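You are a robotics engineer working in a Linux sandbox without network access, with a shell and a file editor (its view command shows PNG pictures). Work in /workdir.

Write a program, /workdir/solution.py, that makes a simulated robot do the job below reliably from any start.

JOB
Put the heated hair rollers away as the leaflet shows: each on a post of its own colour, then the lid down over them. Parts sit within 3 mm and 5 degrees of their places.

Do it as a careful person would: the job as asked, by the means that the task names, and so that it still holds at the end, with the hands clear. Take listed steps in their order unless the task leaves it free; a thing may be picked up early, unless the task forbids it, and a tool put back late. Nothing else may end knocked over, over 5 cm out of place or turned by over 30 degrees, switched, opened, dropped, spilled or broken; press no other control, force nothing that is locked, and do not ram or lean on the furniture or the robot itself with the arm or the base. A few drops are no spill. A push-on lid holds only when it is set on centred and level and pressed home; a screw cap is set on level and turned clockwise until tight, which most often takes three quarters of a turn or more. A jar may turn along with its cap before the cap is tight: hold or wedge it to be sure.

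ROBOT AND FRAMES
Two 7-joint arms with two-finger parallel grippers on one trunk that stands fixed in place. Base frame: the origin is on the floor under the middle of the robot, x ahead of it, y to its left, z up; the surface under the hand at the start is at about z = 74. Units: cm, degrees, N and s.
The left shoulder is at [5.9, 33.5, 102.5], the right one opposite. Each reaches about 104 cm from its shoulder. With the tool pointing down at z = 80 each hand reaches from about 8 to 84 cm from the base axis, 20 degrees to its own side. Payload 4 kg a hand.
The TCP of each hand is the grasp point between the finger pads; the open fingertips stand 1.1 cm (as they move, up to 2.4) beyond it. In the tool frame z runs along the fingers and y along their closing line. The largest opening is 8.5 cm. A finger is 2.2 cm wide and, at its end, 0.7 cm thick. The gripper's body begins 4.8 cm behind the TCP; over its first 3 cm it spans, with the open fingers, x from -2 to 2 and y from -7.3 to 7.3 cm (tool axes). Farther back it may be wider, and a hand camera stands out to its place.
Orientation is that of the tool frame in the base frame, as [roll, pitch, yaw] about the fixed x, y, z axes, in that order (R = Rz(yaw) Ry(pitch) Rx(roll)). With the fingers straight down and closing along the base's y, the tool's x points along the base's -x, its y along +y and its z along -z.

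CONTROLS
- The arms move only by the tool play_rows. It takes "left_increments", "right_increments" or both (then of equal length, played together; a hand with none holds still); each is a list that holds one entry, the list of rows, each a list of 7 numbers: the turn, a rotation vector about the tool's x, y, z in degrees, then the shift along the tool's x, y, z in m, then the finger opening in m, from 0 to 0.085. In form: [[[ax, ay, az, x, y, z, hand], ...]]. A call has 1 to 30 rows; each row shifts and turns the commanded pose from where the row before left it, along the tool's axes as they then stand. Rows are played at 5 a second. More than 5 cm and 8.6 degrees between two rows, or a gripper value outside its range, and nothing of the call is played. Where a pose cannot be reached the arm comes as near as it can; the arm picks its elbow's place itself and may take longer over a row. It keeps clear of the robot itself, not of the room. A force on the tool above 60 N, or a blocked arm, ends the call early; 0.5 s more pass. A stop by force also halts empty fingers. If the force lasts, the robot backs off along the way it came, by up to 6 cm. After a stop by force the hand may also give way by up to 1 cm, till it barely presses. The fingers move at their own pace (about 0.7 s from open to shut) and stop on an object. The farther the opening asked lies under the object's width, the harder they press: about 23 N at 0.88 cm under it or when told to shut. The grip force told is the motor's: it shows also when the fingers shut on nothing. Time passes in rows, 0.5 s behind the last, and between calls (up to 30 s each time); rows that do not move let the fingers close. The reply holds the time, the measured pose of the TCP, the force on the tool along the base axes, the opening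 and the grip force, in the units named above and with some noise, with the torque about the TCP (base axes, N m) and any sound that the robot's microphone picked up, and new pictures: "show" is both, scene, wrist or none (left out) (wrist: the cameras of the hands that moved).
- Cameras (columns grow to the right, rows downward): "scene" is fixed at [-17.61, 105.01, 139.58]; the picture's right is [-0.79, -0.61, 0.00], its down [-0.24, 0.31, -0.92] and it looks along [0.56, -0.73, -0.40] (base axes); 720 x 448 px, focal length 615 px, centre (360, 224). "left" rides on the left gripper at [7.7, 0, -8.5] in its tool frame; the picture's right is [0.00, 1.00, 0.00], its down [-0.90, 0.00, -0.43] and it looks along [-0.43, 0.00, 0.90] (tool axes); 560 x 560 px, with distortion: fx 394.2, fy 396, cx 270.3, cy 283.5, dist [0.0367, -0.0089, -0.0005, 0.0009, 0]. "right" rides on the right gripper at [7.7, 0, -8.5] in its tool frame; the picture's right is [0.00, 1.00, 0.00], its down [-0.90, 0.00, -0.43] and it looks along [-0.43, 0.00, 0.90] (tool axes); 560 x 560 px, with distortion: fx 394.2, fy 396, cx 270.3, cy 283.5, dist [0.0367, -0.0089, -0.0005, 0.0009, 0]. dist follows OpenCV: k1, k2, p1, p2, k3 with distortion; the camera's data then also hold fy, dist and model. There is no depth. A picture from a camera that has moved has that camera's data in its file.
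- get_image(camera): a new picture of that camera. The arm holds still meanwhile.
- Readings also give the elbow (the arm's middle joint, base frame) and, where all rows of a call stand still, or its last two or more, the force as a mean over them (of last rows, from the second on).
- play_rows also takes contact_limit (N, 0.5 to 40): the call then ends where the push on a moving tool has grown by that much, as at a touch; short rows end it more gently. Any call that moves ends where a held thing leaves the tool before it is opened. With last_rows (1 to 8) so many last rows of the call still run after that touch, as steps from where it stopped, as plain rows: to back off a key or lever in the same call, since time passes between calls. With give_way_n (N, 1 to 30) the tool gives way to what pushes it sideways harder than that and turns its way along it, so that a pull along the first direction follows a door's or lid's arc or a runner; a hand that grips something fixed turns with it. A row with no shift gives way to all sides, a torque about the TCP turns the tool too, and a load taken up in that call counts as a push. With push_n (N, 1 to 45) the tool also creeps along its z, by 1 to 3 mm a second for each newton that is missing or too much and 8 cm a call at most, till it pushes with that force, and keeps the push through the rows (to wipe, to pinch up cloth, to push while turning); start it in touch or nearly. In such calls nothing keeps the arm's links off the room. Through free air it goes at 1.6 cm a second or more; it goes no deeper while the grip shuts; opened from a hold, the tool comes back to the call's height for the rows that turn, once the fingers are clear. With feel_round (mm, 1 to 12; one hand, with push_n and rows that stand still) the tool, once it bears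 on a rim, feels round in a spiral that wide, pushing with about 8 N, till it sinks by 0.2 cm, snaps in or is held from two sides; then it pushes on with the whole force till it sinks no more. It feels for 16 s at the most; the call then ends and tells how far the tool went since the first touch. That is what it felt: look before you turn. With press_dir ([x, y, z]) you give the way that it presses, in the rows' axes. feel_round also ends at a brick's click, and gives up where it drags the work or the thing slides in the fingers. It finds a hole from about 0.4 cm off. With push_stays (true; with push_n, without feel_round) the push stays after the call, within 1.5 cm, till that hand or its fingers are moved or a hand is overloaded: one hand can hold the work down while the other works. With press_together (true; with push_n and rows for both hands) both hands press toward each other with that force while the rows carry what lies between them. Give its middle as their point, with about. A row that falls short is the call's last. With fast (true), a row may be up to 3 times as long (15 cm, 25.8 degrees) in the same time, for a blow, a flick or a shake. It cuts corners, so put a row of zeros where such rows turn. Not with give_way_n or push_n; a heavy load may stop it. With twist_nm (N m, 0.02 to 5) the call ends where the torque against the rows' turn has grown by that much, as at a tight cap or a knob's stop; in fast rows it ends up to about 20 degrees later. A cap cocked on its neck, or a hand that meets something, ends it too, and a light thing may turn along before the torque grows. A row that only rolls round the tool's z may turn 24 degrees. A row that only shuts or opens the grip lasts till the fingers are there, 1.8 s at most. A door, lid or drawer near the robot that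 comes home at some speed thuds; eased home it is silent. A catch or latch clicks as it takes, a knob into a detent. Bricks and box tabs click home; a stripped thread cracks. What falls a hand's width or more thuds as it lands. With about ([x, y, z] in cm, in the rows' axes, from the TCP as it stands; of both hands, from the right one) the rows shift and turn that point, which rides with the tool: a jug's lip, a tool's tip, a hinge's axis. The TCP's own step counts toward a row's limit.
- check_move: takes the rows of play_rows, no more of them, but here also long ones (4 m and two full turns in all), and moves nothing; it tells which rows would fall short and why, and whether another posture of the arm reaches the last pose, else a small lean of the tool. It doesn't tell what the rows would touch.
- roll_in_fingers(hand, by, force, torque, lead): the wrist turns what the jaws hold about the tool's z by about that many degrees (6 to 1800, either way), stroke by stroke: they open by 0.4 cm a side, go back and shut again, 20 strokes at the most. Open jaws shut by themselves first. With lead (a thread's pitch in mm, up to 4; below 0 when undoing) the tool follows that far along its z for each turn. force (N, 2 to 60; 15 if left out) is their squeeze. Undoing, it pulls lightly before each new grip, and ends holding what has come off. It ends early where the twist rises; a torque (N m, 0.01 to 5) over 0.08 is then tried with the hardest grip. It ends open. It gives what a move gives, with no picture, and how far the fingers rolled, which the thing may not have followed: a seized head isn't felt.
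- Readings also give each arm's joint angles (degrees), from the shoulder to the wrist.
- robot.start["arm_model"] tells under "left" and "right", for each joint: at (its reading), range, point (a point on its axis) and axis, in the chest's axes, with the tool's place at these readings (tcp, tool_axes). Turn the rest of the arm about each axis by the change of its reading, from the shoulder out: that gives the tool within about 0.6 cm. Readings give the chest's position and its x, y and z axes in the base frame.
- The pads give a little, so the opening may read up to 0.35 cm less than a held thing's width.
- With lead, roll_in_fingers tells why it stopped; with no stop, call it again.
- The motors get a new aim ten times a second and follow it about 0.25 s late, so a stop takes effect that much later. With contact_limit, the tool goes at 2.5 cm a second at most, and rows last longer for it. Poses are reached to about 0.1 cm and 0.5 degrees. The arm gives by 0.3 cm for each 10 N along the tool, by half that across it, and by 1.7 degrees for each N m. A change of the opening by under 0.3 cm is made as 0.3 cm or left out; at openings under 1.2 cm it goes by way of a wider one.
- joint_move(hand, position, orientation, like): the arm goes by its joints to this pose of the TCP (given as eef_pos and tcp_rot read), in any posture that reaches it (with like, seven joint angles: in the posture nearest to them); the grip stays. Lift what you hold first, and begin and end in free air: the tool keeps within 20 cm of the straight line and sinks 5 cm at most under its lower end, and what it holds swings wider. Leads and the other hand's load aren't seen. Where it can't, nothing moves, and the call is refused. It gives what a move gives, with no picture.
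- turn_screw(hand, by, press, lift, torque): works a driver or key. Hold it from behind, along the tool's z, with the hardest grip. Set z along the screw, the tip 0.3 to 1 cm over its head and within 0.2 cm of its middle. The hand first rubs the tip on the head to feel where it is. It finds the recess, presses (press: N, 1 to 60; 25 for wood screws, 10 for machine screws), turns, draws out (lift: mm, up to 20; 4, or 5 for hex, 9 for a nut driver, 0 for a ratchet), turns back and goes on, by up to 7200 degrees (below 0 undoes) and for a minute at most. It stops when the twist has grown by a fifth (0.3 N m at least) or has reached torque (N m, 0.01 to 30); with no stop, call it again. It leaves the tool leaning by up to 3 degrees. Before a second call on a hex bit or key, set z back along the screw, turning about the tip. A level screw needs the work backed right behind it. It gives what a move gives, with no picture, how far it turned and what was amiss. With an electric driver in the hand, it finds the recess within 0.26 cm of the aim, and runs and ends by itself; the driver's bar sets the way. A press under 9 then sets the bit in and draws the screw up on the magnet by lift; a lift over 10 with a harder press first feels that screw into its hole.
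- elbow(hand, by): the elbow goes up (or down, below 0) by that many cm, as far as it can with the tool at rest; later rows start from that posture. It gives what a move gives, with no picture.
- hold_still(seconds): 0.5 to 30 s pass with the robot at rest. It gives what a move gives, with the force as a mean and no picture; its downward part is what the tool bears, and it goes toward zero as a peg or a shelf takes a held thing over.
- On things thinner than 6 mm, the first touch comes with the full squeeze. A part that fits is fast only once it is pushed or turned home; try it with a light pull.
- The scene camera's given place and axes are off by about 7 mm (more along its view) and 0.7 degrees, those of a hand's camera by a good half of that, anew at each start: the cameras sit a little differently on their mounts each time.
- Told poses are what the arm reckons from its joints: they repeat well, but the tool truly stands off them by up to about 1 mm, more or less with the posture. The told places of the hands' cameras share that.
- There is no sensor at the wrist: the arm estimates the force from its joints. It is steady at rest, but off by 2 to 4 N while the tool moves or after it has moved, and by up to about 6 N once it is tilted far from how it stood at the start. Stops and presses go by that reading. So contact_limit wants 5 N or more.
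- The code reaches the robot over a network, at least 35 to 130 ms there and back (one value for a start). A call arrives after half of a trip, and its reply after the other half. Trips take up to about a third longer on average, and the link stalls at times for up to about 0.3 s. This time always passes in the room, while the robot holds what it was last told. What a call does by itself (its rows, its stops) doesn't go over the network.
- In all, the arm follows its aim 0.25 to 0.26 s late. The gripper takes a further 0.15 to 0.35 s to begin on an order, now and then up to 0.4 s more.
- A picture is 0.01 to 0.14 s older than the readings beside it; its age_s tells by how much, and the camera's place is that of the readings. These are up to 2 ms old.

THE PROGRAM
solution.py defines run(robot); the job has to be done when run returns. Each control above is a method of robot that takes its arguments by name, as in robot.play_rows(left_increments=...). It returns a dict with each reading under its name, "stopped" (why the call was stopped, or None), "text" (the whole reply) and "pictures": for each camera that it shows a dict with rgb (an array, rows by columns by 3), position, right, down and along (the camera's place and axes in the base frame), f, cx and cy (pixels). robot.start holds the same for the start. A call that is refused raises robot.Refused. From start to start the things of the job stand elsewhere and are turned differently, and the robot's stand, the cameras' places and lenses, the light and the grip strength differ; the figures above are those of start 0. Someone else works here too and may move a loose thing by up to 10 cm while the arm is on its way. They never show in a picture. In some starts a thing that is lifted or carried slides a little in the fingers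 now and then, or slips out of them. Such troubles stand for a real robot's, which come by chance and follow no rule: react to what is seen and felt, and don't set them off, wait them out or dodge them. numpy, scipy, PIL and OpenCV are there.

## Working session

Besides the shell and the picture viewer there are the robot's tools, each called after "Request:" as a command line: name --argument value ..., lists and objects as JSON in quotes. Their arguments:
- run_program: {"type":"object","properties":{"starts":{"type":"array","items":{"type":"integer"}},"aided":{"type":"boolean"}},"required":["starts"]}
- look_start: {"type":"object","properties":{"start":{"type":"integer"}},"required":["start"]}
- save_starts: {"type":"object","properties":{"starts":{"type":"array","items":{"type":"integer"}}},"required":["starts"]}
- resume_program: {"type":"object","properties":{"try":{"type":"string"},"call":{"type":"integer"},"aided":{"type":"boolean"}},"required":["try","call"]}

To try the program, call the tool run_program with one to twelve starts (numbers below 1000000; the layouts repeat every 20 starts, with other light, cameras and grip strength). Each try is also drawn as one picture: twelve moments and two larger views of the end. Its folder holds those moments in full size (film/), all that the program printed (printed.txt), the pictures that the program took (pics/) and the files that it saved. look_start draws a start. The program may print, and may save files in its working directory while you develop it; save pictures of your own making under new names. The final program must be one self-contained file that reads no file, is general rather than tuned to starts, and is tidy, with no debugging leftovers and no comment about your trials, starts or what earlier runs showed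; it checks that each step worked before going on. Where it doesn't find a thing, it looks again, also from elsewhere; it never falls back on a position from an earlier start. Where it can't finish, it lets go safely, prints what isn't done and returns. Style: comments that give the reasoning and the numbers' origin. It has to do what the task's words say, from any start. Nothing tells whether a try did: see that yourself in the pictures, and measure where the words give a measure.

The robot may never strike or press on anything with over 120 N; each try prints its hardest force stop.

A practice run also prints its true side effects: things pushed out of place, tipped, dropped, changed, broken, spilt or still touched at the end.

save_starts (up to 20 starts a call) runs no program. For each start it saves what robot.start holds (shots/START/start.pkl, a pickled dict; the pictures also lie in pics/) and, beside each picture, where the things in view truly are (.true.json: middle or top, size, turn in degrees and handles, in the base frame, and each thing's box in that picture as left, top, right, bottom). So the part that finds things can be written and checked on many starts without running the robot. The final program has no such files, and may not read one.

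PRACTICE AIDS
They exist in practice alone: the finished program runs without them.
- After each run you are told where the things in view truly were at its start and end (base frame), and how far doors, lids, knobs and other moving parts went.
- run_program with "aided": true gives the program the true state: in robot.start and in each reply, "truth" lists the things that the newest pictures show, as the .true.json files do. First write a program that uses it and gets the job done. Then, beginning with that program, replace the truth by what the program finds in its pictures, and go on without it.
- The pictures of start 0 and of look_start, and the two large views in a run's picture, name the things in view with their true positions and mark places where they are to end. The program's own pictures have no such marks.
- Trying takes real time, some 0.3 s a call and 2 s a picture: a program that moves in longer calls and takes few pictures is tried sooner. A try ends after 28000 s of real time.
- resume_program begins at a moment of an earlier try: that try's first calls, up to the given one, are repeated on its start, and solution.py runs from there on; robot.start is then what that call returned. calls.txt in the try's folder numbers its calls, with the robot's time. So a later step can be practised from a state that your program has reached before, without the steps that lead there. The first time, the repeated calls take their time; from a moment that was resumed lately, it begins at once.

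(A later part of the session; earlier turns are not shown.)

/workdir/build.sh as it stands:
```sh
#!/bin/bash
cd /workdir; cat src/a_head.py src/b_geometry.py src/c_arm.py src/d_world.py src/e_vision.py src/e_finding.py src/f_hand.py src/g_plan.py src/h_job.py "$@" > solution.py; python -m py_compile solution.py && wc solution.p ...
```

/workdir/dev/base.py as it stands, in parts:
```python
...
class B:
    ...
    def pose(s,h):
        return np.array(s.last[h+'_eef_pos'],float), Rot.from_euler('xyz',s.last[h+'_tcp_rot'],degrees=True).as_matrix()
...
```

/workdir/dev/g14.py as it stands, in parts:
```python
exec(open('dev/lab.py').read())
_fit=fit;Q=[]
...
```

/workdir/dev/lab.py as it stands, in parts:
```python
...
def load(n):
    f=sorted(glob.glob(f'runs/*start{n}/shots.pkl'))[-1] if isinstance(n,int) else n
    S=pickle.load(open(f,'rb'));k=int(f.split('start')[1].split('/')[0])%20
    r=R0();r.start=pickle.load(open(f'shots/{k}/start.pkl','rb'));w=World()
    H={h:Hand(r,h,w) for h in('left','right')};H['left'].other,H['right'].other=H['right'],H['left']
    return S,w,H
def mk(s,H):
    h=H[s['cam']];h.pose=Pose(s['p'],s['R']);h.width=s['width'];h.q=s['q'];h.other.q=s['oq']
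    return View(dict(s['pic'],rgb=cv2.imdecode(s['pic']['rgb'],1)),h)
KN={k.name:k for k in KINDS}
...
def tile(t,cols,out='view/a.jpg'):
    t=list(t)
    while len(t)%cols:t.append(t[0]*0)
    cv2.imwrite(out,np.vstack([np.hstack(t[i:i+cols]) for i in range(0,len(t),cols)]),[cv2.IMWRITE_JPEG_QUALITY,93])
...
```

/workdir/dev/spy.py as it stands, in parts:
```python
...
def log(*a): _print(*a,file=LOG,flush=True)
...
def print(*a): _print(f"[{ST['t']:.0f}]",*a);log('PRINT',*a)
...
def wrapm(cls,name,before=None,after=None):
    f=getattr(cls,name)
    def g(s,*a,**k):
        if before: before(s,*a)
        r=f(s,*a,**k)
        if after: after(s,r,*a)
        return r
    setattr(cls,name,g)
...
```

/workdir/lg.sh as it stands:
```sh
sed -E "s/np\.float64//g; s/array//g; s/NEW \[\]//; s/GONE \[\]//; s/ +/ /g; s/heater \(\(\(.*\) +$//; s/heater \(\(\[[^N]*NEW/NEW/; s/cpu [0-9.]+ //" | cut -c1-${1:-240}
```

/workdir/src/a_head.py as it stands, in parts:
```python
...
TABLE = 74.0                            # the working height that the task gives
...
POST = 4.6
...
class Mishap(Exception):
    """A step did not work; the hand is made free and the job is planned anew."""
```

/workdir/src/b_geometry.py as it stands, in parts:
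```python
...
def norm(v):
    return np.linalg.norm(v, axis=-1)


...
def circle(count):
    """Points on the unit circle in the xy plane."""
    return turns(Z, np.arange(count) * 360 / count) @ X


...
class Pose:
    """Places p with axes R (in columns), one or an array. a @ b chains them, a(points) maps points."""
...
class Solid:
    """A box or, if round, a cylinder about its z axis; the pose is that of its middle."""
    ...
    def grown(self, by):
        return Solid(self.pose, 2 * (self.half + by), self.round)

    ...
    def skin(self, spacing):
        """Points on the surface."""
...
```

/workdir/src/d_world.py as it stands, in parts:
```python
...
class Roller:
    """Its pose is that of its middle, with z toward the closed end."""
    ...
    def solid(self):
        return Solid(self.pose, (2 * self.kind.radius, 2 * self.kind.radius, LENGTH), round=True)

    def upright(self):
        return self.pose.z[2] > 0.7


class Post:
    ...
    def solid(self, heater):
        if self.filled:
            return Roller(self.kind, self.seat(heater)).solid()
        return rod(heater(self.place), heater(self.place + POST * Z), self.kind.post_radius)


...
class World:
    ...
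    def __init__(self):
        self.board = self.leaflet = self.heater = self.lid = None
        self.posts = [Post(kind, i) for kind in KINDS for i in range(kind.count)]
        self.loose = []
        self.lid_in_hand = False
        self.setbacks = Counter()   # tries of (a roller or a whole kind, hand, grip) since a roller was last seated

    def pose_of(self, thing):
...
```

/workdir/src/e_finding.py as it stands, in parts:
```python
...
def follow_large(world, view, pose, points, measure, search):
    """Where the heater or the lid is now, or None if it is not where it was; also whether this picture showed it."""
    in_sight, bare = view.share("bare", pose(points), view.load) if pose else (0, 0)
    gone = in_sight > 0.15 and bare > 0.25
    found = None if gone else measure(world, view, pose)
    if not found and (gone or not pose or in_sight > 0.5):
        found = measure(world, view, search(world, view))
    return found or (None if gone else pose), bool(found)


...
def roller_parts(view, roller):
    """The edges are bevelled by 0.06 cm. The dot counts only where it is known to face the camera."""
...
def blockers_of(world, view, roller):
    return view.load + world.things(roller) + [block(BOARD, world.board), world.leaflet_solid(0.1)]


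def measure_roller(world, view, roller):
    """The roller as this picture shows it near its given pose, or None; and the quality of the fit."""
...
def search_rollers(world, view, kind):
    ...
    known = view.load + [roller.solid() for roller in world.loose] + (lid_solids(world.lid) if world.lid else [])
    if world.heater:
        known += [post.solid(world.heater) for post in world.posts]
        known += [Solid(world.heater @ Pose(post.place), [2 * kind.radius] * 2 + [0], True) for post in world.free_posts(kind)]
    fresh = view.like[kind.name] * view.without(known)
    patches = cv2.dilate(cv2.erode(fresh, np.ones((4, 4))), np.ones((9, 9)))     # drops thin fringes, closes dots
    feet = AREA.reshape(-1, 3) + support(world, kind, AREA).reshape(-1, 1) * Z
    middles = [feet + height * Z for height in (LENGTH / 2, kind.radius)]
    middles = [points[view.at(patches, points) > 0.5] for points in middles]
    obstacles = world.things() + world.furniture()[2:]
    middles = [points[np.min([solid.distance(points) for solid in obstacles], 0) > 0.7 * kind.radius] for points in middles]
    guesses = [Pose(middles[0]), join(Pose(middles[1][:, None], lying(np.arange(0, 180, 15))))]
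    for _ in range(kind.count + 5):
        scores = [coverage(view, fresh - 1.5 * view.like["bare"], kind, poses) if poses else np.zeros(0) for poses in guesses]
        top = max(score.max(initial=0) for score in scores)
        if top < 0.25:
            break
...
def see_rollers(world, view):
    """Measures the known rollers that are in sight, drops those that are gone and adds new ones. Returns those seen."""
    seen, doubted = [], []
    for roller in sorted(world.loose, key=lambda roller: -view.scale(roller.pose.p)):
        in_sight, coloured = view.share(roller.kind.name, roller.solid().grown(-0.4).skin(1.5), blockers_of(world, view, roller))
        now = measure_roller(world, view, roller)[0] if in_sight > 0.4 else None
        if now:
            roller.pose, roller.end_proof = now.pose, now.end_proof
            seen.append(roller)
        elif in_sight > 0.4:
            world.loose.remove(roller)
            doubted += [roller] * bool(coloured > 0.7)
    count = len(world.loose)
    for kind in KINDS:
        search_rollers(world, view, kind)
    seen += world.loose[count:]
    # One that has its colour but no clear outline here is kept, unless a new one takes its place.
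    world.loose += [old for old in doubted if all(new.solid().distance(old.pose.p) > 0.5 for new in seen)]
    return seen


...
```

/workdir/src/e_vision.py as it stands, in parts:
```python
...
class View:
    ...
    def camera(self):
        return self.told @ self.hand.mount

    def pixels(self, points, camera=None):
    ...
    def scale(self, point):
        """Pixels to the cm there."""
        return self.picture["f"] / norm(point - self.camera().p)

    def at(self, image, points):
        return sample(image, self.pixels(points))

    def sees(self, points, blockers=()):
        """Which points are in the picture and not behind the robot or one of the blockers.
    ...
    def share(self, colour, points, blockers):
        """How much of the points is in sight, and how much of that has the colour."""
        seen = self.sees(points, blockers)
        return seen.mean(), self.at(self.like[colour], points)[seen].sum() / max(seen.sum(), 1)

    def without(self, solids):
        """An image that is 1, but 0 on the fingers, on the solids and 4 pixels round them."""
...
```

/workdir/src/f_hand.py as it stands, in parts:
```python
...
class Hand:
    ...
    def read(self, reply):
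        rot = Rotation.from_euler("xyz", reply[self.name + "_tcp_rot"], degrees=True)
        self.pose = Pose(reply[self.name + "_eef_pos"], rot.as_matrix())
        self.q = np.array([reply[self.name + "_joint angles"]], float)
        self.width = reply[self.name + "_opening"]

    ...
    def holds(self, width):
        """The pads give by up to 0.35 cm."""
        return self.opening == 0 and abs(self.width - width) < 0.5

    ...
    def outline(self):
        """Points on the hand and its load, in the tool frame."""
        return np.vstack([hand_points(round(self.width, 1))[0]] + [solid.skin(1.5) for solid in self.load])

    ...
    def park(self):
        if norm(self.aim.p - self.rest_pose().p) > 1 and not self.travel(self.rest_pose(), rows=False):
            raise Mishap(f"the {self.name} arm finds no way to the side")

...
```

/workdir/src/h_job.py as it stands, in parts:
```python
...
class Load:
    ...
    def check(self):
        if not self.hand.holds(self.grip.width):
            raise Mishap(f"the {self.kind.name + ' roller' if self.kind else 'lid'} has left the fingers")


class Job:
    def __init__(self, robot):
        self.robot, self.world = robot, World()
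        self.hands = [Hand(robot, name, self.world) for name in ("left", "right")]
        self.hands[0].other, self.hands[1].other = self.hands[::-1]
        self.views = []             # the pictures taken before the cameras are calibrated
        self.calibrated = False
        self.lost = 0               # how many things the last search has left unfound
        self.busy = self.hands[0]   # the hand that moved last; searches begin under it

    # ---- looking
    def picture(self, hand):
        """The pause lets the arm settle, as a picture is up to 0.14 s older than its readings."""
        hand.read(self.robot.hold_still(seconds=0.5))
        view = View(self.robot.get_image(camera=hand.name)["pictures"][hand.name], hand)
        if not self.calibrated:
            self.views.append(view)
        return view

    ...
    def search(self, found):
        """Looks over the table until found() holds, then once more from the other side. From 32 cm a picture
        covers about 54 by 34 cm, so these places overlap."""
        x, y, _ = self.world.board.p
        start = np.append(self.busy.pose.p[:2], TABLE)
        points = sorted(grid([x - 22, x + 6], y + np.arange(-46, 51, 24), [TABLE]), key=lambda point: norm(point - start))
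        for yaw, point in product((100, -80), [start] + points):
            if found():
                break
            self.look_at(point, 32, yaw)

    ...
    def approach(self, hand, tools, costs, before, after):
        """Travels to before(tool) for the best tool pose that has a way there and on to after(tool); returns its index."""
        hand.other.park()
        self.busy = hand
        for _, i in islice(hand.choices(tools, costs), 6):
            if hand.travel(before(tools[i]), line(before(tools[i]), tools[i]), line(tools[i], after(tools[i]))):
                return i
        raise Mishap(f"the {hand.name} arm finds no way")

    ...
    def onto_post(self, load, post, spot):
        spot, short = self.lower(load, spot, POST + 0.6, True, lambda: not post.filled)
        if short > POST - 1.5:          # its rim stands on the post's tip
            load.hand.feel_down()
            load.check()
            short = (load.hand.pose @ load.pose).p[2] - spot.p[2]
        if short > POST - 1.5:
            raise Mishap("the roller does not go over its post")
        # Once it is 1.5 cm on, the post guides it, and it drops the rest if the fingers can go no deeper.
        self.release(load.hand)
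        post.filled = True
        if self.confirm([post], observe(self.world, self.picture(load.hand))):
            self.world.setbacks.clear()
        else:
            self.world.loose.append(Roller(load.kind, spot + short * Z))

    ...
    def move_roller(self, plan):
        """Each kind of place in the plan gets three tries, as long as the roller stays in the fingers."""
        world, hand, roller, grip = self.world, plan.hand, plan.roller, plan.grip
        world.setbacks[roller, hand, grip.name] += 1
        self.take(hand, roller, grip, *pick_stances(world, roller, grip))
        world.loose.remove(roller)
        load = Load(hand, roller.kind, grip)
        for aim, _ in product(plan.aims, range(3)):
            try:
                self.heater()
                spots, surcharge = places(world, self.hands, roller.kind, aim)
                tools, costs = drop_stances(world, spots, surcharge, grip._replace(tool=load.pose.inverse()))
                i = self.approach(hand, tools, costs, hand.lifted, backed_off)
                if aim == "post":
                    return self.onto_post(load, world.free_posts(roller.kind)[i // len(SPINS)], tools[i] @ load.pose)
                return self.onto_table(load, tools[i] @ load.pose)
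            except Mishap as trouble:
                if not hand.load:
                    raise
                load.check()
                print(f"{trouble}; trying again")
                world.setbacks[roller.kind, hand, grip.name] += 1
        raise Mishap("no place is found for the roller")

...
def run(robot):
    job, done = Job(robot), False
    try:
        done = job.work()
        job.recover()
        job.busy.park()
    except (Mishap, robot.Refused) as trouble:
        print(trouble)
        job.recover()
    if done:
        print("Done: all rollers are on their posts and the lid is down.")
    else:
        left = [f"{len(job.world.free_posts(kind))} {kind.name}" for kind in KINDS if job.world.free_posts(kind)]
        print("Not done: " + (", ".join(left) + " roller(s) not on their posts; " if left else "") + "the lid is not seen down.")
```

```bash
cd /workdir; cat > dev/ed.py <<'E'
def sub(f,a,b,n=1):
    f='/workdir/src/'+{'a':'a_head','b':'b_geometry','c':'c_arm','d':'d_world','v':'e_vision','e':'e_finding','f':'f_hand','g':'g_plan','h':'h_job'}[f]+'.py'
    s=open(f).read();assert s.count(a)>=1,(f,a);assert n==0 or s.count(a)==1,('several',f,a);open(f,'w').write(s.replace(a,b))
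E
python - <<'E'
exec(open('/workdir/dev/ed.py').read())
sub('v','''    def at(self, image, points):''','''    def commands(self, points):
        """Whether places on the table are seen well enough: from far off at a flat angle, a standing roller and
        a lying one look alike. Distance over the sine of the elevation is to stay under 100 cm."""
        sight = self.camera().p - points
        return norm(sight) ** 2 < 100 * sight[..., 2]

    def at(self, image, points):''')
sub('e','''    middles = [points[view.at(patches, points) > 0.5] for points in middles]''','''    middles = [points[(view.at(patches, points) > 0.5) & view.commands(points)] for points in middles]''')
sub('e','''    for roller in sorted(world.loose, key=lambda roller: -view.scale(roller.pose.p)):
''','''    for roller in sorted((r for r in world.loose if view.commands(r.pose.p)), key=lambda r: -view.scale(r.pose.p)):
''')
sub('e','''            world.loose.remove(roller)
            doubted += [roller] * bool(coloured > 0.7)
''','''            world.loose.remove(roller)
            if coloured > 0.7:
                doubted.append(roller)
            else:
                world.trail = roller.pose.p
''')
sub('e','''    return found or (None if gone else pose), bool(found)''','''    if gone:
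        world.trail = pose.p
    return found or (None if gone else pose), bool(found)''')
sub('d','''        self.lid_in_hand = False
''','''        self.lid_in_hand = False
        self.trail = None           # where something was last lost from sight
''')
sub('h','''        self.busy = self.hands[0]   # the hand that moved last; searches begin under it
''','')
sub('h','''        self.busy = hand
''','')
sub('h','''        start = np.append(self.busy.pose.p[:2], TABLE)
''','''        start = self.world.board.p if self.world.trail is None else np.append(self.world.trail[:2], TABLE)
''')
sub('h','''        if not self.hand.holds(self.grip.width):
            raise Mishap(f"the {self.kind''','''        if not self.hand.holds(self.grip.width):
            self.hand.world.trail = self.hand.pose.p
            raise Mishap(f"the {self.kind''')
sub('h','''        job.busy.park()
''','''        for hand in job.hands:
            hand.park()
''')
sub('h','''        if short > POST - 1.5:          # its rim stands on the post's tip
''','''        if short > 1.0:                 # its rim stands on the post's tip, or it binds
''')
E
cat >> dev/spy.py <<'E'
def st(s,r,goal): log('   steer',sys._getframe(2).f_code.co_name,r,'pose-goal',s.pose.p-goal.p,'pose-aim',s.pose.p-s.aim.p,'before',ST['off'],'rot',Rotation.from_matrix(s.pose.R@goal.R.T).as_rotvec(degrees=True),'rot before',ST['roff'])
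wrapm(Hand,'steer',lambda s,g:ST.update(off=s.pose.p-s.aim.p,roff=Rotation.from_matrix(s.pose.R@s.aim.R.T).as_rotvec(degrees=True)),st)
E
./build.sh dev/spy.py
```

```text
 1740 11256 91382 solution.py
```

Request:
run_program --starts '[43,45,47,53,59,50]' --aided true

```text
start 43: the program ran to its end; ended at 789 s after 474 calls; force stops 0; side effects: none; picture: runs/009_start43/film.png
truly, at the start (base frame, cm): roller heater middle [63.5, 17.5, 79.4], turned -172.0 degrees; large purple roller middle [61.5, 0.9, 78.1], turned -5.0 degrees; large purple roller middle [62.2, -29.8, 75.9], turned 83.0 degrees; large purple roller middle [81.7, -24.7, 78.1], turned -107.0 degrees; large purple roller middle [75.1, 0.4, 78.1], turned 16.0 degrees; medium pink roller middle [54.6, -23.7, 78.1], turned -57.0 degrees; medium pink roller middle [60.6, -17.9, 78.1], turned -170.0 degrees; medium pink roller middle [64.4, -6.3, 78.1], turned -93.0 degrees; medium pink roller middle [88.6, -14.1, 75.5], turned 90.0 degrees; small teal roller middle [49.7, -7.1, 77.1], turned -117.0 degrees; small teal roller middle [50.9, -11.1, 77.1], turned 97.0 degrees; small teal roller middle [65.9, -20.5, 78.1], turned 133.0 degrees; small teal roller middle [74.0, -12.2, 78.1], turned -87.0 degrees; small teal roller middle [70.6, -23.3, 78.1], turned -149.0 degrees; clear roller lid middle [69.9, 42.2, 80.3], turned -87.0 degrees; roller board middle [69.0, 10.0, 74.5], turned -90.0 degrees
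truly, at the end (base frame, cm): roller heater middle [63.5, 17.5, 79.4], turned -172.0 degrees; large purple roller middle [61.5, 12.2, 82.3], turned -12.0 degrees; large purple roller middle [66.9, 12.9, 82.3], turned -157.0 degrees; large purple roller middle [56.0, 11.4, 82.3], turned -99.0 degrees; large purple roller middle [72.4, 13.7, 82.3], turned 24.0 degrees; medium pink roller middle [60.7, 17.5, 82.3], turned -93.0 degrees; medium pink roller middle [71.6, 19.1, 82.3], turned -162.0 degrees; medium pink roller middle [55.2, 16.8, 82.3], turned -146.0 degrees; medium pink roller middle [66.2, 18.3, 82.3], turned 171.0 degrees; small teal roller middle [54.1, 21.6, 82.3], turned -110.0 degrees; small teal roller middle [67.1, 23.4, 82.3], turned -165.0 degrees; small teal roller middle [71.5, 24.0, 82.3], turned 126.0 degrees; small teal roller middle [62.8, 22.8, 82.3], turned -79.0 degrees; small teal roller middle [58.4, 22.2, 82.3], turned 160.0 degrees; clear roller lid middle [63.6, 17.4, 83.7], turned -172.0 degrees
[789] Done: all rollers are on their posts and the lid is down.
[789] cpu 90 views 105

start 45: the program ran to its end; ended at 1081 s after 590 calls; force stops 0; side effects: none; picture: runs/009_start45/film.png
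truly, at the start (base frame, cm): roller heater middle [58.5, 5.0, 79.4], turned -90.0 degrees; large purple roller middle [44.6, -0.3, 77.1], turned 58.0 degrees; large purple roller middle [50.7, -19.4, 78.1], turned 7.0 degrees; large purple roller middle [72.6, -20.4, 78.1], turned -40.0 degrees; large purple roller middle [71.3, 12.4, 78.1], turned 125.0 degrees; medium pink roller middle [50.8, -34.2, 75.5], turned -6.0 degrees; medium pink roller middle [58.8, -34.3, 75.5], turned -173.0 degrees; medium pink roller middle [72.9, -28.3, 78.1], turned -22.0 degrees; medium pink roller middle [78.0, -26.7, 78.1], turned -167.0 degrees; small teal roller middle [45.0, -16.8, 77.1], turned 51.0 degrees; small teal roller middle [44.3, -8.6, 75.1], turned -86.0 degrees; small teal roller middle [78.4, -21.5, 78.1], turned -114.0 degrees; small teal roller middle [73.4, -11.8, 78.1], turned 129.0 degrees; small teal roller middle [59.4, -23.2, 78.1], turned 28.0 degrees; clear roller lid middle [59.5, 36.5, 80.3], turned 6.0 degrees; roller board middle [64.0, 5.0, 74.5], turned -90.0 degrees
truly, at the end (base frame, cm): roller heater middle [58.5, 5.0, 79.4], turned -90.0 degrees; large purple roller middle [63.5, 2.2, 82.3], turned -47.0 degrees; large purple roller middle [63.5, -3.3, 82.3], turned 37.0 degrees; large purple roller middle [63.5, 7.8, 82.3], turned -27.0 degrees; large purple roller middle [63.5, 13.2, 82.3], turned 126.0 degrees; medium pink roller middle [58.1, 7.8, 82.3], turned 147.0 degrees; medium pink roller middle [58.1, -3.2, 82.3], turned -44.0 degrees; medium pink roller middle [58.1, 2.2, 82.3], turned 8.0 degrees; medium pink roller middle [58.1, 13.2, 82.3], turned 163.0 degrees; small teal roller middle [53.2, -3.8, 82.3], turned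 126.0 degrees; small teal roller middle [53.2, 0.5, 82.3], turned 32.0 degrees; small teal roller middle [53.2, 13.8, 82.3], turned -128.0 degrees; small teal roller middle [53.2, 5.0, 82.3], turned 173.0 degrees; small teal roller middle [53.2, 9.4, 82.3], turned 98.0 degrees; clear roller lid middle [58.5, 5.0, 83.7], turned -90.0 degrees
[215] the fingers did not get hold; planning anew
[223] what was to be gripped is not seen where it was; planning anew
[239] the purple roller has left the fingers; planning anew
[355] the purple roller has left the fingers; planning anew
[687] FEEL
[1081] Done: all rollers are on their posts and the lid is down.
[1081] cpu 113 views 126

start 47: the program ran to its end; ended at 876 s after 518 calls; force stops 0; side effects: none; picture: runs/009_start47/film.png
truly, at the start (base frame, cm): roller heater middle [58.5, 5.0, 79.4], turned -90.0 degrees; large purple roller middle [56.6, -25.3, 78.1], turned -175.0 degrees; large purple roller middle [42.9, -18.2, 75.9], turned -85.0 degrees; large purple roller middle [62.5, -18.7, 78.1], turned -180.0 degrees; large purple roller middle [78.6, -3.9, 78.1], turned 93.0 degrees; medium pink roller middle [49.1, -27.2, 78.1], turned -40.0 degrees; medium pink roller middle [57.0, -34.3, 75.5], turned -177.0 degrees; medium pink roller middle [78.7, -34.1, 75.5], turned 176.0 degrees; medium pink roller middle [62.2, -10.4, 78.1], turned -160.0 degrees; small teal roller middle [45.4, -8.0, 77.1], turned 134.0 degrees; small teal roller middle [45.0, 4.5, 77.1], turned -124.0 degrees; small teal roller middle [74.8, -22.1, 78.1], turned -4.0 degrees; small teal roller middle [75.4, -17.0, 78.1], turned 138.0 degrees; small teal roller middle [74.1, -26.8, 78.1], turned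 164.0 degrees; clear roller lid middle [65.6, 39.1, 80.3], turned 102.0 degrees; roller board middle [64.0, 5.0, 74.5], turned -90.0 degrees
truly, at the end (base frame, cm): roller heater middle [58.5, 5.0, 79.4], turned -90.0 degrees; large purple roller middle [63.5, 7.8, 82.3], turned -160.0 degrees; large purple roller middle [63.5, 2.2, 82.3], turned -67.0 degrees; large purple roller middle [63.5, -3.2, 82.3], turned 164.0 degrees; large purple roller middle [63.5, 13.3, 82.3], turned 78.0 degrees; medium pink roller middle [58.1, 13.3, 82.3], turned 66.0 degrees; medium pink roller middle [58.1, 7.8, 82.3], turned -146.0 degrees; medium pink roller middle [58.1, 2.3, 82.3], turned -51.0 degrees; medium pink roller middle [58.0, -3.2, 82.3], turned 154.0 degrees; small teal roller middle [53.2, 5.0, 82.3], turned 100.0 degrees; small teal roller middle [53.2, -3.8, 82.3], turned -124.0 degrees; small teal roller middle [53.2, 9.4, 82.3], turned -1.0 degrees; small teal roller middle [53.2, 0.6, 82.3], turned 95.0 degrees; small teal roller middle [53.2, 13.8, 82.3], turned -75.0 degrees; clear roller lid middle [58.6, 5.0, 83.7], turned 90.0 degrees
[112] what was to be gripped is not seen where it was; planning anew
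[130] the fingers did not get hold; planning anew
[137] what was to be gripped is not seen where it was; planning anew
[876] Done: all rollers are on their posts and the lid is down.
[876] cpu 102 views 118

start 53: the program ran to its end; ended at 835 s after 507 calls; force stops 0; side effects: none; picture: runs/009_start53/film.png
truly, at the start (base frame, cm): roller heater middle [64.0, 17.0, 79.4], turned 14.0 degrees; large purple roller middle [43.7, -11.2, 75.9], turned -93.0 degrees; large purple roller middle [43.6, 4.5, 77.1], turned -129.0 degrees; large purple roller middle [65.5, -19.4, 75.9], turned 0.0 degrees; large purple roller middle [74.3, 0.6, 78.1], turned -180.0 degrees; medium pink roller middle [48.8, -3.4, 78.1], turned 15.0 degrees; medium pink roller middle [56.4, -18.9, 75.5], turned -171.0 degrees; medium pink roller middle [77.4, -5.5, 78.1], turned -124.0 degrees; medium pink roller middle [80.2, -13.4, 78.1], turned 96.0 degrees; small teal roller middle [43.6, -3.3, 77.1], turned 156.0 degrees; small teal roller middle [55.5, 1.5, 78.1], turned -132.0 degrees; small teal roller middle [59.2, -8.6, 78.1], turned 3.0 degrees; small teal roller middle [66.8, 1.6, 78.1], turned -136.0 degrees; small teal roller middle [73.3, -10.2, 78.1], turned -90.0 degrees; clear roller lid middle [63.6, 54.1, 80.3], turned 20.0 degrees; roller board middle [64.0, 20.0, 74.5], turned -90.0 degrees
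truly, at the end (base frame, cm): roller heater middle [64.0, 17.0, 79.4], turned 14.0 degrees; large purple roller middle [60.1, 21.2, 82.3], turned 93.0 degrees; large purple roller middle [54.8, 19.9, 82.3], turned -130.0 degrees; large purple roller middle [65.5, 22.6, 82.3], turned 85.0 degrees; large purple roller middle [70.7, 23.9, 82.3], turned -167.0 degrees; medium pink roller middle [56.1, 14.6, 82.3], turned 43.0 degrees; medium pink roller middle [72.1, 18.6, 82.3], turned -149.0 degrees; medium pink roller middle [61.4, 15.9, 82.3], turned -95.0 degrees; medium pink roller middle [66.8, 17.2, 82.3], turned 110.0 degrees; small teal roller middle [65.3, 11.9, 82.3], turned 170.0 degrees; small teal roller middle [56.7, 9.8, 82.3], turned -119.0 degrees; small teal roller middle [61.0, 10.8, 82.3], turned -13.0 degrees; small teal roller middle [73.8, 14.0, 82.3], turned -119.0 degrees; small teal roller middle [69.5, 12.9, 82.3], turned -91.0 degrees; clear roller lid middle [64.0, 17.1, 83.7], turned 14.0 degrees
[197] the purple roller has left the fingers; planning anew
[247] FEEL
[583] what was to be gripped is not seen where it was; planning anew
[835] Done: all rollers are on their posts and the lid is down.
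[835] cpu 99 views 109

start 59: the program ran to its end; ended at 904 s after 531 calls; force stops 0; side effects: none; picture: runs/009_start59/film.png
truly, at the start (base frame, cm): roller heater middle [58.5, 10.0, 79.4], turned -90.0 degrees; large purple roller middle [42.6, -2.4, 75.9], turned 1.0 degrees; large purple roller middle [56.7, -28.2, 75.9], turned -1.0 degrees; large purple roller middle [64.0, -14.3, 78.1], turned -90.0 degrees; large purple roller middle [75.4, 17.1, 78.1], turned -105.0 degrees; medium pink roller middle [44.3, -20.4, 75.5], turned -176.0 degrees; medium pink roller middle [56.4, -11.8, 78.1], turned 11.0 degrees; medium pink roller middle [77.1, -16.9, 78.1], turned 71.0 degrees; medium pink roller middle [66.1, -22.7, 78.1], turned 77.0 degrees; small teal roller middle [51.6, -29.1, 75.1], turned -87.0 degrees; small teal roller middle [43.5, -13.0, 75.1], turned 91.0 degrees; small teal roller middle [69.6, -16.1, 78.1], turned 174.0 degrees; small teal roller middle [74.1, -8.2, 78.1], turned -1.0 degrees; small teal roller middle [75.3, -24.7, 78.1], turned 113.0 degrees; clear roller lid middle [60.0, 39.3, 80.3], turned 36.0 degrees; roller board middle [64.0, 10.0, 74.5], turned -90.0 degrees
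truly, at the end (base frame, cm): roller heater middle [58.5, 10.0, 79.4], turned -90.0 degrees; large purple roller middle [63.5, 18.3, 82.3], turned 75.0 degrees; large purple roller middle [63.5, 12.8, 82.3], turned -12.0 degrees; large purple roller middle [63.5, 1.8, 82.3], turned -105.0 degrees; large purple roller middle [63.5, 7.3, 82.3], turned -148.0 degrees; medium pink roller middle [58.1, 7.3, 82.3], turned 0.0 degrees; medium pink roller middle [58.1, 1.8, 82.3], turned -93.0 degrees; medium pink roller middle [58.0, 18.3, 82.3], turned 71.0 degrees; medium pink roller middle [58.1, 12.8, 82.3], turned 48.0 degrees; small teal roller middle [53.2, 5.6, 82.3], turned 2.0 degrees; small teal roller middle [53.2, 14.4, 82.3], turned 78.0 degrees; small teal roller middle [53.2, 1.3, 82.3], turned -157.0 degrees; small teal roller middle [53.2, 18.9, 82.3], turned -1.0 degrees; small teal roller middle [53.2, 10.0, 82.3], turned 143.0 degrees; clear roller lid middle [58.6, 10.1, 83.7], turned -90.0 degrees
[564] FEEL
[904] Done: all rollers are on their posts and the lid is down.
[904] cpu 100 views 118

start 50: the program ran to its end; ended at 862 s after 492 calls; force stops 0; side effects: none; picture: runs/009_start50/film.png
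truly, at the start (base frame, cm): roller heater middle [58.5, 0.0, 79.4], turned -90.0 degrees; large purple roller middle [54.3, -20.1, 78.1], turned -2.0 degrees; large purple roller middle [54.8, -30.4, 78.1], turned -99.0 degrees; large purple roller middle [71.2, -28.3, 78.1], turned 65.0 degrees; large purple roller middle [74.5, -10.3, 78.1], turned 160.0 degrees; medium pink roller middle [44.1, -33.3, 75.5], turned -92.0 degrees; medium pink roller middle [41.6, -17.6, 77.1], turned 62.0 degrees; medium pink roller middle [68.5, -38.3, 75.5], turned -2.0 degrees; medium pink roller middle [79.0, -25.8, 78.1], turned -167.0 degrees; small teal roller middle [43.2, -8.1, 75.1], turned 0.0 degrees; small teal roller middle [57.3, -25.0, 78.1], turned -14.0 degrees; small teal roller middle [60.4, -16.8, 78.1], turned 165.0 degrees; small teal roller middle [74.0, 8.7, 78.1], turned 167.0 degrees; small teal roller middle [75.8, -34.6, 78.1], turned 119.0 degrees; clear roller lid middle [63.1, 29.3, 80.3], turned 112.0 degrees; roller board middle [64.0, 0.0, 74.5], turned -90.0 degrees
truly, at the end (base frame, cm): roller heater middle [58.5, 0.0, 79.4], turned -90.0 degrees; large purple roller middle [63.5, -8.2, 82.3], turned 28.0 degrees; large purple roller middle [63.5, -2.8, 82.3], turned -69.0 degrees; large purple roller middle [63.5, 8.2, 82.3], turned 111.0 degrees; large purple roller middle [63.5, 2.8, 82.3], turned -111.0 degrees; medium pink roller middle [58.1, 8.3, 82.3], turned 131.0 degrees; medium pink roller middle [58.1, -8.3, 82.3], turned 92.0 degrees; medium pink roller middle [58.1, -2.8, 82.3], turned 105.0 degrees; medium pink roller middle [58.1, 2.7, 82.3], turned 177.0 degrees; small teal roller middle [53.2, -4.4, 82.3], turned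 135.0 degrees; small teal roller middle [53.2, 8.8, 82.3], turned -58.0 degrees; small teal roller middle [53.2, 0.0, 82.3], turned -105.0 degrees; small teal roller middle [53.2, 4.4, 82.3], turned -103.0 degrees; small teal roller middle [53.3, -8.8, 82.3], turned 118.0 degrees; clear roller lid middle [58.6, -0.1, 83.7], turned 90.0 degrees
[110] what was to be gripped is not seen where it was; planning anew
[679] what was to be gripped is not seen where it was; planning anew
[700] what was to be gripped is not seen where it was; planning anew
[862] Done: all rollers are on their posts and the lid is down.
[862] cpu 93 views 106
```

```bash
cd /workdir; for s in 45 47 53 50; do echo "#### $s"; grep -v "^   steer" runs/009_start$s/log.txt | grep -B7 -A4 "PRINT what\|PRINT the fingers" | bash lg.sh 200 | sed -E 's/\[ ?-?[0-9]+( -?[0-9]+){6}\]//' ; done
```

```text
#### 45
 c96 200.6 play_ r n=1 [43.97, -39.48, 105.0] [-180.0, 0.2, 79.9] F [-2.2, 2.2, -1.2] w 4.32  
 c97 205.2 play_ l n=19 [44.61, -0.16, 90.52] [179.9, 0.0, -165.1] F [0.5, 0.3, 0.5] w 5.04  
view 22 take left ['heater'] posts [] rollers 2 missing 0 heater (([58.69, 5.01, 75.13]), 0.0) 
 c100 209.6 play_ l n=2 8.0 [44.65, -0.26, 85.5] [-180.0, 0.1, -165.1] F [0.4, -1.0, 0.6] w 5.04  
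view 23 take left [] posts [] rollers 2 missing 0 heater (([58.69, 5.01, 75.13]), 0.0) 
 c103 213.7 play_ l n=2 8.0 [44.63, -0.33, 80.56] [-180.0, -0.5, -165.1] F [0.0, -0.4, 0.8] w 5.04  
 c104 215.2 play_ l n=1 [44.63, -0.34, 80.56] [-180.0, -0.5, -165.0] F [0.1, -0.3, 0.9] w 0.0  
PRINT the fingers did not get hold; planning anew
 c105 216.9 play_ l n=1 [44.63, -0.34, 80.56] [-180.0, -0.5, -165.0] F [0.1, -0.4, 0.9] w 0.6  
 c106 218.1 play_ l n=3 [44.58, -0.25, 90.57] [-179.9, -0.5, -165.0] F [0.8, -0.1, -0.5] w 0.6  
== purple [44.62 -0.29 77.15] up proof 13.0 left ('post', 'stand') side 0 cost 0.7
 c107 220.3 play_ l n=1 [44.59, -0.31, 90.51] [-180.0, -0.5, -165.0] F [0.5, -0.2, -0.4] w 4.99  
 c108 221.6 play_ l n=3 [44.61, -0.28, 90.6] [180.0, 0.0, -165.0] F [0.4, 0.0, -0.5] w 4.99  
view 24 take left ['heater'] posts [] rollers 2 missing 0 NEW ['pu[39.8 8.4 77.1]e1.0'] GONE ['pu[44.6 -0.3 77.1]e13.0']
PRINT what was to be gripped is not seen where it was; planning anew
== purple [39.82 8.44 77.12] up proof 1.0 left ('post', 'stand') side 0 cost 1.0
 c111 227.3 play_ l n=13 [39.8, 8.43, 90.57] [-179.9, 0.1, -90.0] F [0.5, -1.3, -0.1] w 4.99  
view 25 take left ['heater'] posts [] rollers 1 missing 0 heater (([58.72, 4.92, 75.08]), -0.1) 
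 c114 231.5 play_ l n=2 8.0 [39.83, 8.41, 85.52] [180.0, 0.1, -90.1] F [-0.1, 0.0, 0.9] w 4.99  
#### 47
 c47 105.4 play_ r n=15 [55.95, -19.25, 91.34] [135.6, -9.8, -5.8] F [0.5, -1.4, 0.8] w 8.52  
view 14 look_at right [] posts [] rollers 5 missing 0 heater (([58.61, 5.01, 75.01]), -0.0) 
 -> 1.0
== purple [ 62.55 -18.65 78.15] up proof 4.7 right ('post', 'stand') side 0 cost 0.5
 c50 108.7 play_ r n=1 [55.96, -19.27, 91.35] [135.9, -9.7, -5.8] F [-0.4, -1.0, 0.6] w 5.04  
 c51 111.2 play_ r n=9 [62.56, -18.66, 91.47] [179.9, 0.0, 0.2] F [0.4, -1.7, 0.3] w 5.04  
view 15 take right ['heater'] posts [] rollers 4 missing 1 heater (([58.63, 5.09, 75.09]), -0.1) GONE ['pu[ 62.6 -18.7 78.1]e4.7']
PRINT what was to be gripped is not seen where it was; planning anew
 c54 116.2 play_ r n=14 [62.55, -18.69, 105.94] [179.9, 0.0, 80.1] F [-0.7, -0.8, -1.0] w 5.04  
view 16 look_at right [] posts [] rollers 11 missing 0 NEW ['pu[ 62.5 -18.7 78.1]e1.0'] 
== purple [ 62.48 -18.68 78.1 ] up proof 1.0 right ('post', 'stand') side 0 cost 0.6
 c57 120.7 play_ r n=8 [62.43, -18.71, 91.44] [179.9, 0.0, 45.3] F [0.9, -1.0, 1.3] w 5.04  
view 17 take right [] posts [] rollers 7 missing 0 heater (([58.63, 5.09, 75.09]), -0.1) 
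 c60 124.9 play_ r n=2 8.0 [62.6, -18.69, 86.42] [180.0, 0.1, 44.8] F [-0.1, -0.4, 1.4] w 5.04  
view 18 take right [] posts [] rollers 5 missing 0 heater (([58.63, 5.09, 75.09]), -0.1) 
 c63 128.9 play_ r n=2 8.0 [62.43, -18.73, 81.48] [180.0, 0.1, 44.8] F [0.2, -0.6, 2.6] w 5.04  
 c64 130.3 play_ r n=1 [62.43, -18.73, 81.49] [179.9, 0.0, 44.8] F [0.5, -0.6, 2.5] w 0.0  
PRINT the fingers did not get hold; planning anew
 c65 131.8 play_ r n=1 [62.44, -18.73, 81.49] [180.0, 0.0, 44.8] F [0.4, -0.5, 2.5] w 0.6  
 c66 132.9 play_ r n=3 [62.49, -18.69, 91.54] [179.9, -0.1, 44.8] F [-0.7, -0.5, 0.3] w 0.6  
== purple [ 62.52 -18.69 78.09] up proof 3.0 right ('post', 'stand') side 0 cost 0.5
 c67 134.7 play_ r n=1 [62.49, -18.73, 91.5] [179.9, 0.0, 44.8] F [-0.3, -0.4, 1.5] w 5.04  
 c68 135.9 play_ r n=3 [62.51, -18.7, 91.37] [179.9, 0.0, 45.3] F [0.2, 0.3, 1.2] w 5.04  
view 19 take right [] posts [] rollers 7 missing 0 NEW ['pu[ 66.1 -23.4 78.1]e1.0'] GONE ['pu[ 62.5 -18.7 78.1]e3.0']
PRINT what was to be gripped is not seen where it was; planning anew
== purple [ 66.08 -23.36 78.1 ] up proof 1.0 right ('post', 'stand') side 0 cost 0.5
 c71 139.5 play_ r n=4 [66.11, -23.4, 91.4] [180.0, 0.0, 45.3] F [0.2, -0.6, 0.4] w 5.04  
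view 20 take right [] posts [] rollers 7 missing 0 heater (([58.63, 5.09, 75.09]), -0.1) 
 c74 143.7 play_ r n=2 8.0 [66.08, -23.33, 86.52] [-180.0, 0.1, 44.8] F [0.5, -1.2, 1.3] w 5.04  
#### 53
 c335 573.5 play_ l n=1 [39.64, 60.46, 78.84] [179.8, -64.5, -59.7] F [-3.9, 0.8, -0.2] w 3.6  
 c336 575.4 play_ l n=3 [37.54, 64.42, 86.04] [179.8, -64.5, -59.7] F [-2.9, 0.9, -0.5] w 3.6  
view 71 onto_table left ['lid'] posts [] rollers 1 missing 0 heater (([63.94, 16.91, 75.13]), 103.7) 
== pink [40.4 59.18 76.99] up proof 1.8 left ('post', 'stand') side 15 cost 3.5
 c339 579.3 play_ l n=1 [37.54, 64.42, 86.04] [179.8, -64.5, -59.7] F [-3.0, 1.1, -0.6] w 4.19  
 c340 581.8 play_ l n=9 [39.49, 60.67, 90.19] [-179.6, -15.7, -60.0] F [-2.4, 1.7, 0.1] w 4.19  
view 72 take left [] posts [] rollers 1 missing 0 heater (([63.94, 16.91, 75.13]), 103.7) 
PRINT what was to be gripped is not seen where it was; planning anew
== pink [40.33 59.2 77.11] up proof 2.8 left ('post', 'stand') side 15 cost 3.0
 c343 584.6 play_ l n=3 [39.55, 60.6, 90.34] [179.9, -14.9, -59.9] F [-1.1, 2.5, -1.5] w 4.19  
view 73 take left [] posts [] rollers 1 missing 0 heater (([63.94, 16.91, 75.13]), 103.7) 
 c346 588.4 play_ l n=2 8.0 [39.81, 60.1, 85.32] [179.9, -15.0, -59.9] F [-2.3, 0.2, 1.5] w 4.19  
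#### 50
 -> 0.7385902894169697
== purple [ 54.27 -20.21 78.1 ] up proof 4.9 right ('post', 'stand') side 0 cost 0.7
 c47 101.6 play_ r n=1 [53.04, -39.45, 92.53] [-149.9, -11.8, 77.2] F [1.1, 1.8, -0.2] w 4.99  
 c48 104.7 play_ r n=12 [54.28, -20.21, 91.54] [-179.9, 0.0, 135.2] F [0.3, 0.9, 0.3] w 5.04  
view 14 take right ['heater'] posts [] rollers 7 missing 0 heater (([58.57, 0. , 75.03]), 0.0) 
 c51 108.9 play_ r n=2 8.0 [54.25, -20.16, 86.49] [-179.9, 0.0, 135.2] F [-1.4, 2.0, 1.7] w 4.99  
view 15 take right ['heater'] posts [] rollers 2 missing 1 heater (([58.58, -0.01, 75.06]), 0.0) GONE ['pu[ 54.3 -20.2 78.1]e5.9']
PRINT what was to be gripped is not seen where it was; planning anew
 c54 111.9 play_ r n=1 [54.25, -20.18, 86.52] [-179.9, 0.0, 135.2] F [-1.5, 1.9, 1.8] w 5.59  
 c55 113.2 play_ r n=3 [54.29, -20.19, 96.51] [-180.0, 0.0, 135.1] F [0.8, 1.0, 0.2] w 5.59  
 c56 115.9 play_ r n=10 [54.27, -20.16, 106.03] [179.8, -0.1, 80.1] F [-1.0, 0.8, 0.6] w 5.59  
view 16 look_at right ['heater'] posts [] rollers 12 missing 0 NEW ['pu[ 50.6 -26.4 78.1]e1.0'] 
--
view 86 onto_post left ['heater'] posts [2, 3, 6, 7, 10, 11, 12] rollers 0 missing 0 heater (([58.63, 0.03, 75.02]), 0.2) 
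== teal [42.18 -8.24 75.16] lying -178 proof 7.8 left ('stand', 'lay') side 65 cost 7.4
 c386 667.8 play_ l n=1 [53.18, 3.08, 95.46] [179.4, -12.7, 90.4] F [0.6, 1.6, -1.4] w 3.55  
 c387 668.8 play_ l n=1 [53.18, 3.08, 95.46] [179.4, -12.7, 90.4] F [0.6, 1.6, -1.4] w 3.55  
 c388 677.0 joint l n=0 [37.97, -8.38, 93.55] [179.9, 24.8, -178.0] F [1.5, 0.9, -0.8] w 3.55  
 c389 678.2 play_ l n=3 [37.92, -8.38, 86.47] [179.9, 24.8, -178.0] F [2.0, 0.6, -0.3] w 3.55  
view 87 take left [] posts [] rollers 1 missing 0 heater (([58.63, 0.03, 75.02]), 0.2) 
PRINT what was to be gripped is not seen where it was; planning anew
 c392 680.6 play_ l n=1 [37.94, -8.36, 86.51] [179.9, 24.8, -178.0] F [2.0, 0.7, -0.5] w 4.15  
 c393 682.0 play_ l n=3 [35.8, -8.47, 96.07] [180.0, 24.8, -178.0] F [1.2, 1.9, -0.8] w 4.15  
== teal [42.77 -8.01 75.05] lying 179 proof 7.5 right ('lay',) side 110 cost 20.9
 c394 687.6 play_ r n=1 [43.99, -44.45, 105.01] [179.9, 0.0, 79.8] F [1.0, 1.2, 0.0] w 3.48  
 c395 688.5 play_ l n=1 [35.82, -8.47, 96.02] [179.9, 24.8, -178.0] F [1.1, 1.9, -0.9] w 4.15  
 c396 693.7 joint l n=0 [43.98, 55.03, 104.98] [-180.0, -0.1, -79.9] F [0.1, 0.9, -0.3] w 4.15  
 c397 694.5 play_ l n=1 [43.99, 55.02, 104.98] [-180.0, 0.0, -79.9] F [0.2, 0.9, -0.3] w 4.15  
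 c398 698.7 play_ r n=17 [43.58, -8.06, 86.8] [179.8, -7.5, 179.4] F [0.5, -0.1, 1.0] w 3.48  
view 88 take right [] posts [] rollers 1 missing 0 heater (([58.63, 0.03, 75.02]), 0.2) 
PRINT what was to be gripped is not seen where it was; planning anew
 c401 701.1 play_ r n=1 [43.66, -8.1, 86.92] [179.8, -7.5, 179.3] F [0.3, -0.6, 1.2] w 4.08  
 c402 702.4 play_ r n=3 [44.32, -8.2, 96.91] [179.7, -7.4, 179.3] F [1.2, -0.2, 1.0] w 4.08  
== teal [43.3 -8.22 75.08] lying -180 proof 7.5 left ('stand', 'lay') side 55 cost 8.0
 c403 705.6 play_ l n=1 [43.98, 54.99, 105.0] [-180.0, -0.1, -79.9] F [0.8, 1.3, 0.3] w 3.55  
```

```bash
cd /workdir; cat > dev/lab2.py <<'E'
exec(open('dev/lab.py').read())
exec(compile(open('src/h_job.py').read(),'h_job','exec'))
def state(s,w,H):
    h=H[s['cam']];h.mount=Pose(*s['mount']);h.cast=s['cast'];h.green_seen=1e9;h.load=[Solid(Pose(*p),2*half,r) for p,half,r in s['load']]
    w.board=None if s['board'] is None else Pose(s['board']);w.leaflet=s['leaflet'];w.heater=s['heater'] and Pose(*s['heater']);w.lid=s['lid'] and Pose(*s['lid']);w.lid_in_hand=s['lid_in_hand'];w.loose=[]
    for k,p,R,e in s['loose']: w.loose.append(Roller(KN[k],Pose(p,R)));w.loose[-1].end_proof=e
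    for p,f in zip(w.posts,s['filled']): p.filled=f
    return mk(s,H)
_fit=fit;Q=[]
def fit(*a):
    r=_fit(*a);Q.append(r);return r
def crop(v,pose,parts,colour,label,sc=1.6,bl=()):
    c=v.pixels(pose.p);M=np.array([[sc,0,230-c[0]*sc],[0,sc,230-c[1]*sc]])
    rgb=(255*(v.picture['rgb'][:,:,::-1]/255.)**.7).astype(np.uint8)
    im=cv2.warpAffine(rgb,M,(460,460),flags=cv2.INTER_CUBIC)
    lk=cv2.warpAffine((np.dstack([v.like['bare']*.5,(1-v.without([]))*.3,v.like[colour]])*255).clip(0,255).astype(np.uint8),M,(460,460))
    for part in parts:
        pts,_=v.outline(pose,part);pts=pts[v.sees(pose(pts),bl)]
        for u in v.pixels(pose(pts)): cv2.circle(im,tuple((M@[*u,1]).round().astype(int)),1,(0,255,255),-1)
    cv2.putText(im,label,(5,18),0,.6,(0,255,255));return np.vstack([im,lk])
E
cat > dev/k1.py <<'E'
# n:i:x,y  -> the roller near x,y in view i
exec(open('dev/lab2.py').read())
t=[]
for a in sys.argv[1:]:
    n,i,xy=a.split(':');S,w,H=load(int(n));s=S[int(i)];v=state(s,w,H);xy=np.array(eval(xy))
    o=min(w.loose,key=lambda o:norm(o.pose.p[:2]-xy));Q.clear();bl=blockers_of(w,v,o)
    print(a,o.kind.name,o.pose.p,o.upright(),'share',v.share(o.kind.name,o.solid().grown(-0.4).skin(1.5),bl))
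    r,q=measure_roller(w,v,o);print('  ',r and r.pose.p,q,[(f.pose.p,int(f.matched),round(float(f.quality),2)) for f in Q])
    t.append(crop(v,Q[0].pose,roller_parts(v,o),o.kind.name,a,sc=40/v.scale(o.pose.p),bl=bl))
tile(t,4)
E
export OMP_NUM_THREADS=1; grep -n "te[L]*\[4[23]" runs/009_start50/log.txt | bash lg.sh 330 | head; python dev/k1.py 47:15:62,-18 50:87:42,-8 50:88:42,-8 50:89:42,-8
```

```text
6:view 1 work right ['heater'] posts [] rollers 11 missing 1 NEW ['pu[ 54.2 -20.4 78.1]e1.0', 'pu[ 71. -28.7 78.1]e0.8', 'pu[ 54.6 -30.7 78.1]e1.0', 'pi[ 41.5 -17.9 77.1]e1.0', 'piL[ 44. -33.6 75.5]e0.0', 'piL[ 68.3 -38.7 75.5]e0.0', 'pi[ 78.8 -26.2 78.1]e0.6', 'te[ 57.2 -25.3 78.1]e1.0', 'te[ 75.6 -35. 78.1]e0.7', 'teL[43.2 -8.
35:view 1 work right ['heater'] posts [] rollers 11 missing 2 NEW ['pu[ 54.2 -20.1 78.1]e1.0', 'pu[ 54.8 -30.5 78.1]e1.0', 'pu[ 71.2 -28.3 78.1]e0.8', 'pi[ 41.5 -17.7 77.1]e1.0', 'piL[ 68.5 -38.4 75.5]e0.0', 'piL[ 44.1 -33.4 75.5]e0.0', 'pi[ 79. -25.8 78.1]e0.6', 'te[ 57.3 -25.1 78.1]e1.0', 'te[ 60.4 -16.8 78.1]e0.9', 'te[ 75.8 
47:15:62,-18 purple [ 62.55 -18.65  78.15] True share (np.float64(1.0), np.float64(0.6953214645385742))
   None 0.0 [(array([ 62.53, -18.7 ,  78.09]), 39, 0.58), (array([ 62.54, -18.69,  77.49]), 33, 0.66)]
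50:87:42,-8 teal [42.18 -8.24 75.16] False share (np.float64(1.0), np.float64(0.8133223215738933))
   [42.77 -8.01 75.05] 0.6619718309859155 [(array([42.19, -8.01, 75.13]), 34, 0.53), (array([42.77, -8.01, 75.05]), 47, 0.66)]
50:88:42,-8 teal [42.77 -8.01 75.05] False share (np.float64(1.0), np.float64(0.8))
   [43.3  -8.22 75.08] 0.9166666666666666 [(array([43.3 , -8.22, 75.08]), 55, 0.92)]
50:89:42,-8 teal [43.3  -8.22 75.08] False share (np.float64(1.0), np.float64(0.9518104553222656))
   [43.27 -8.02 75.11] 1.0 [(array([43.27, -8.02, 75.11]), 66, 1.0)]
```

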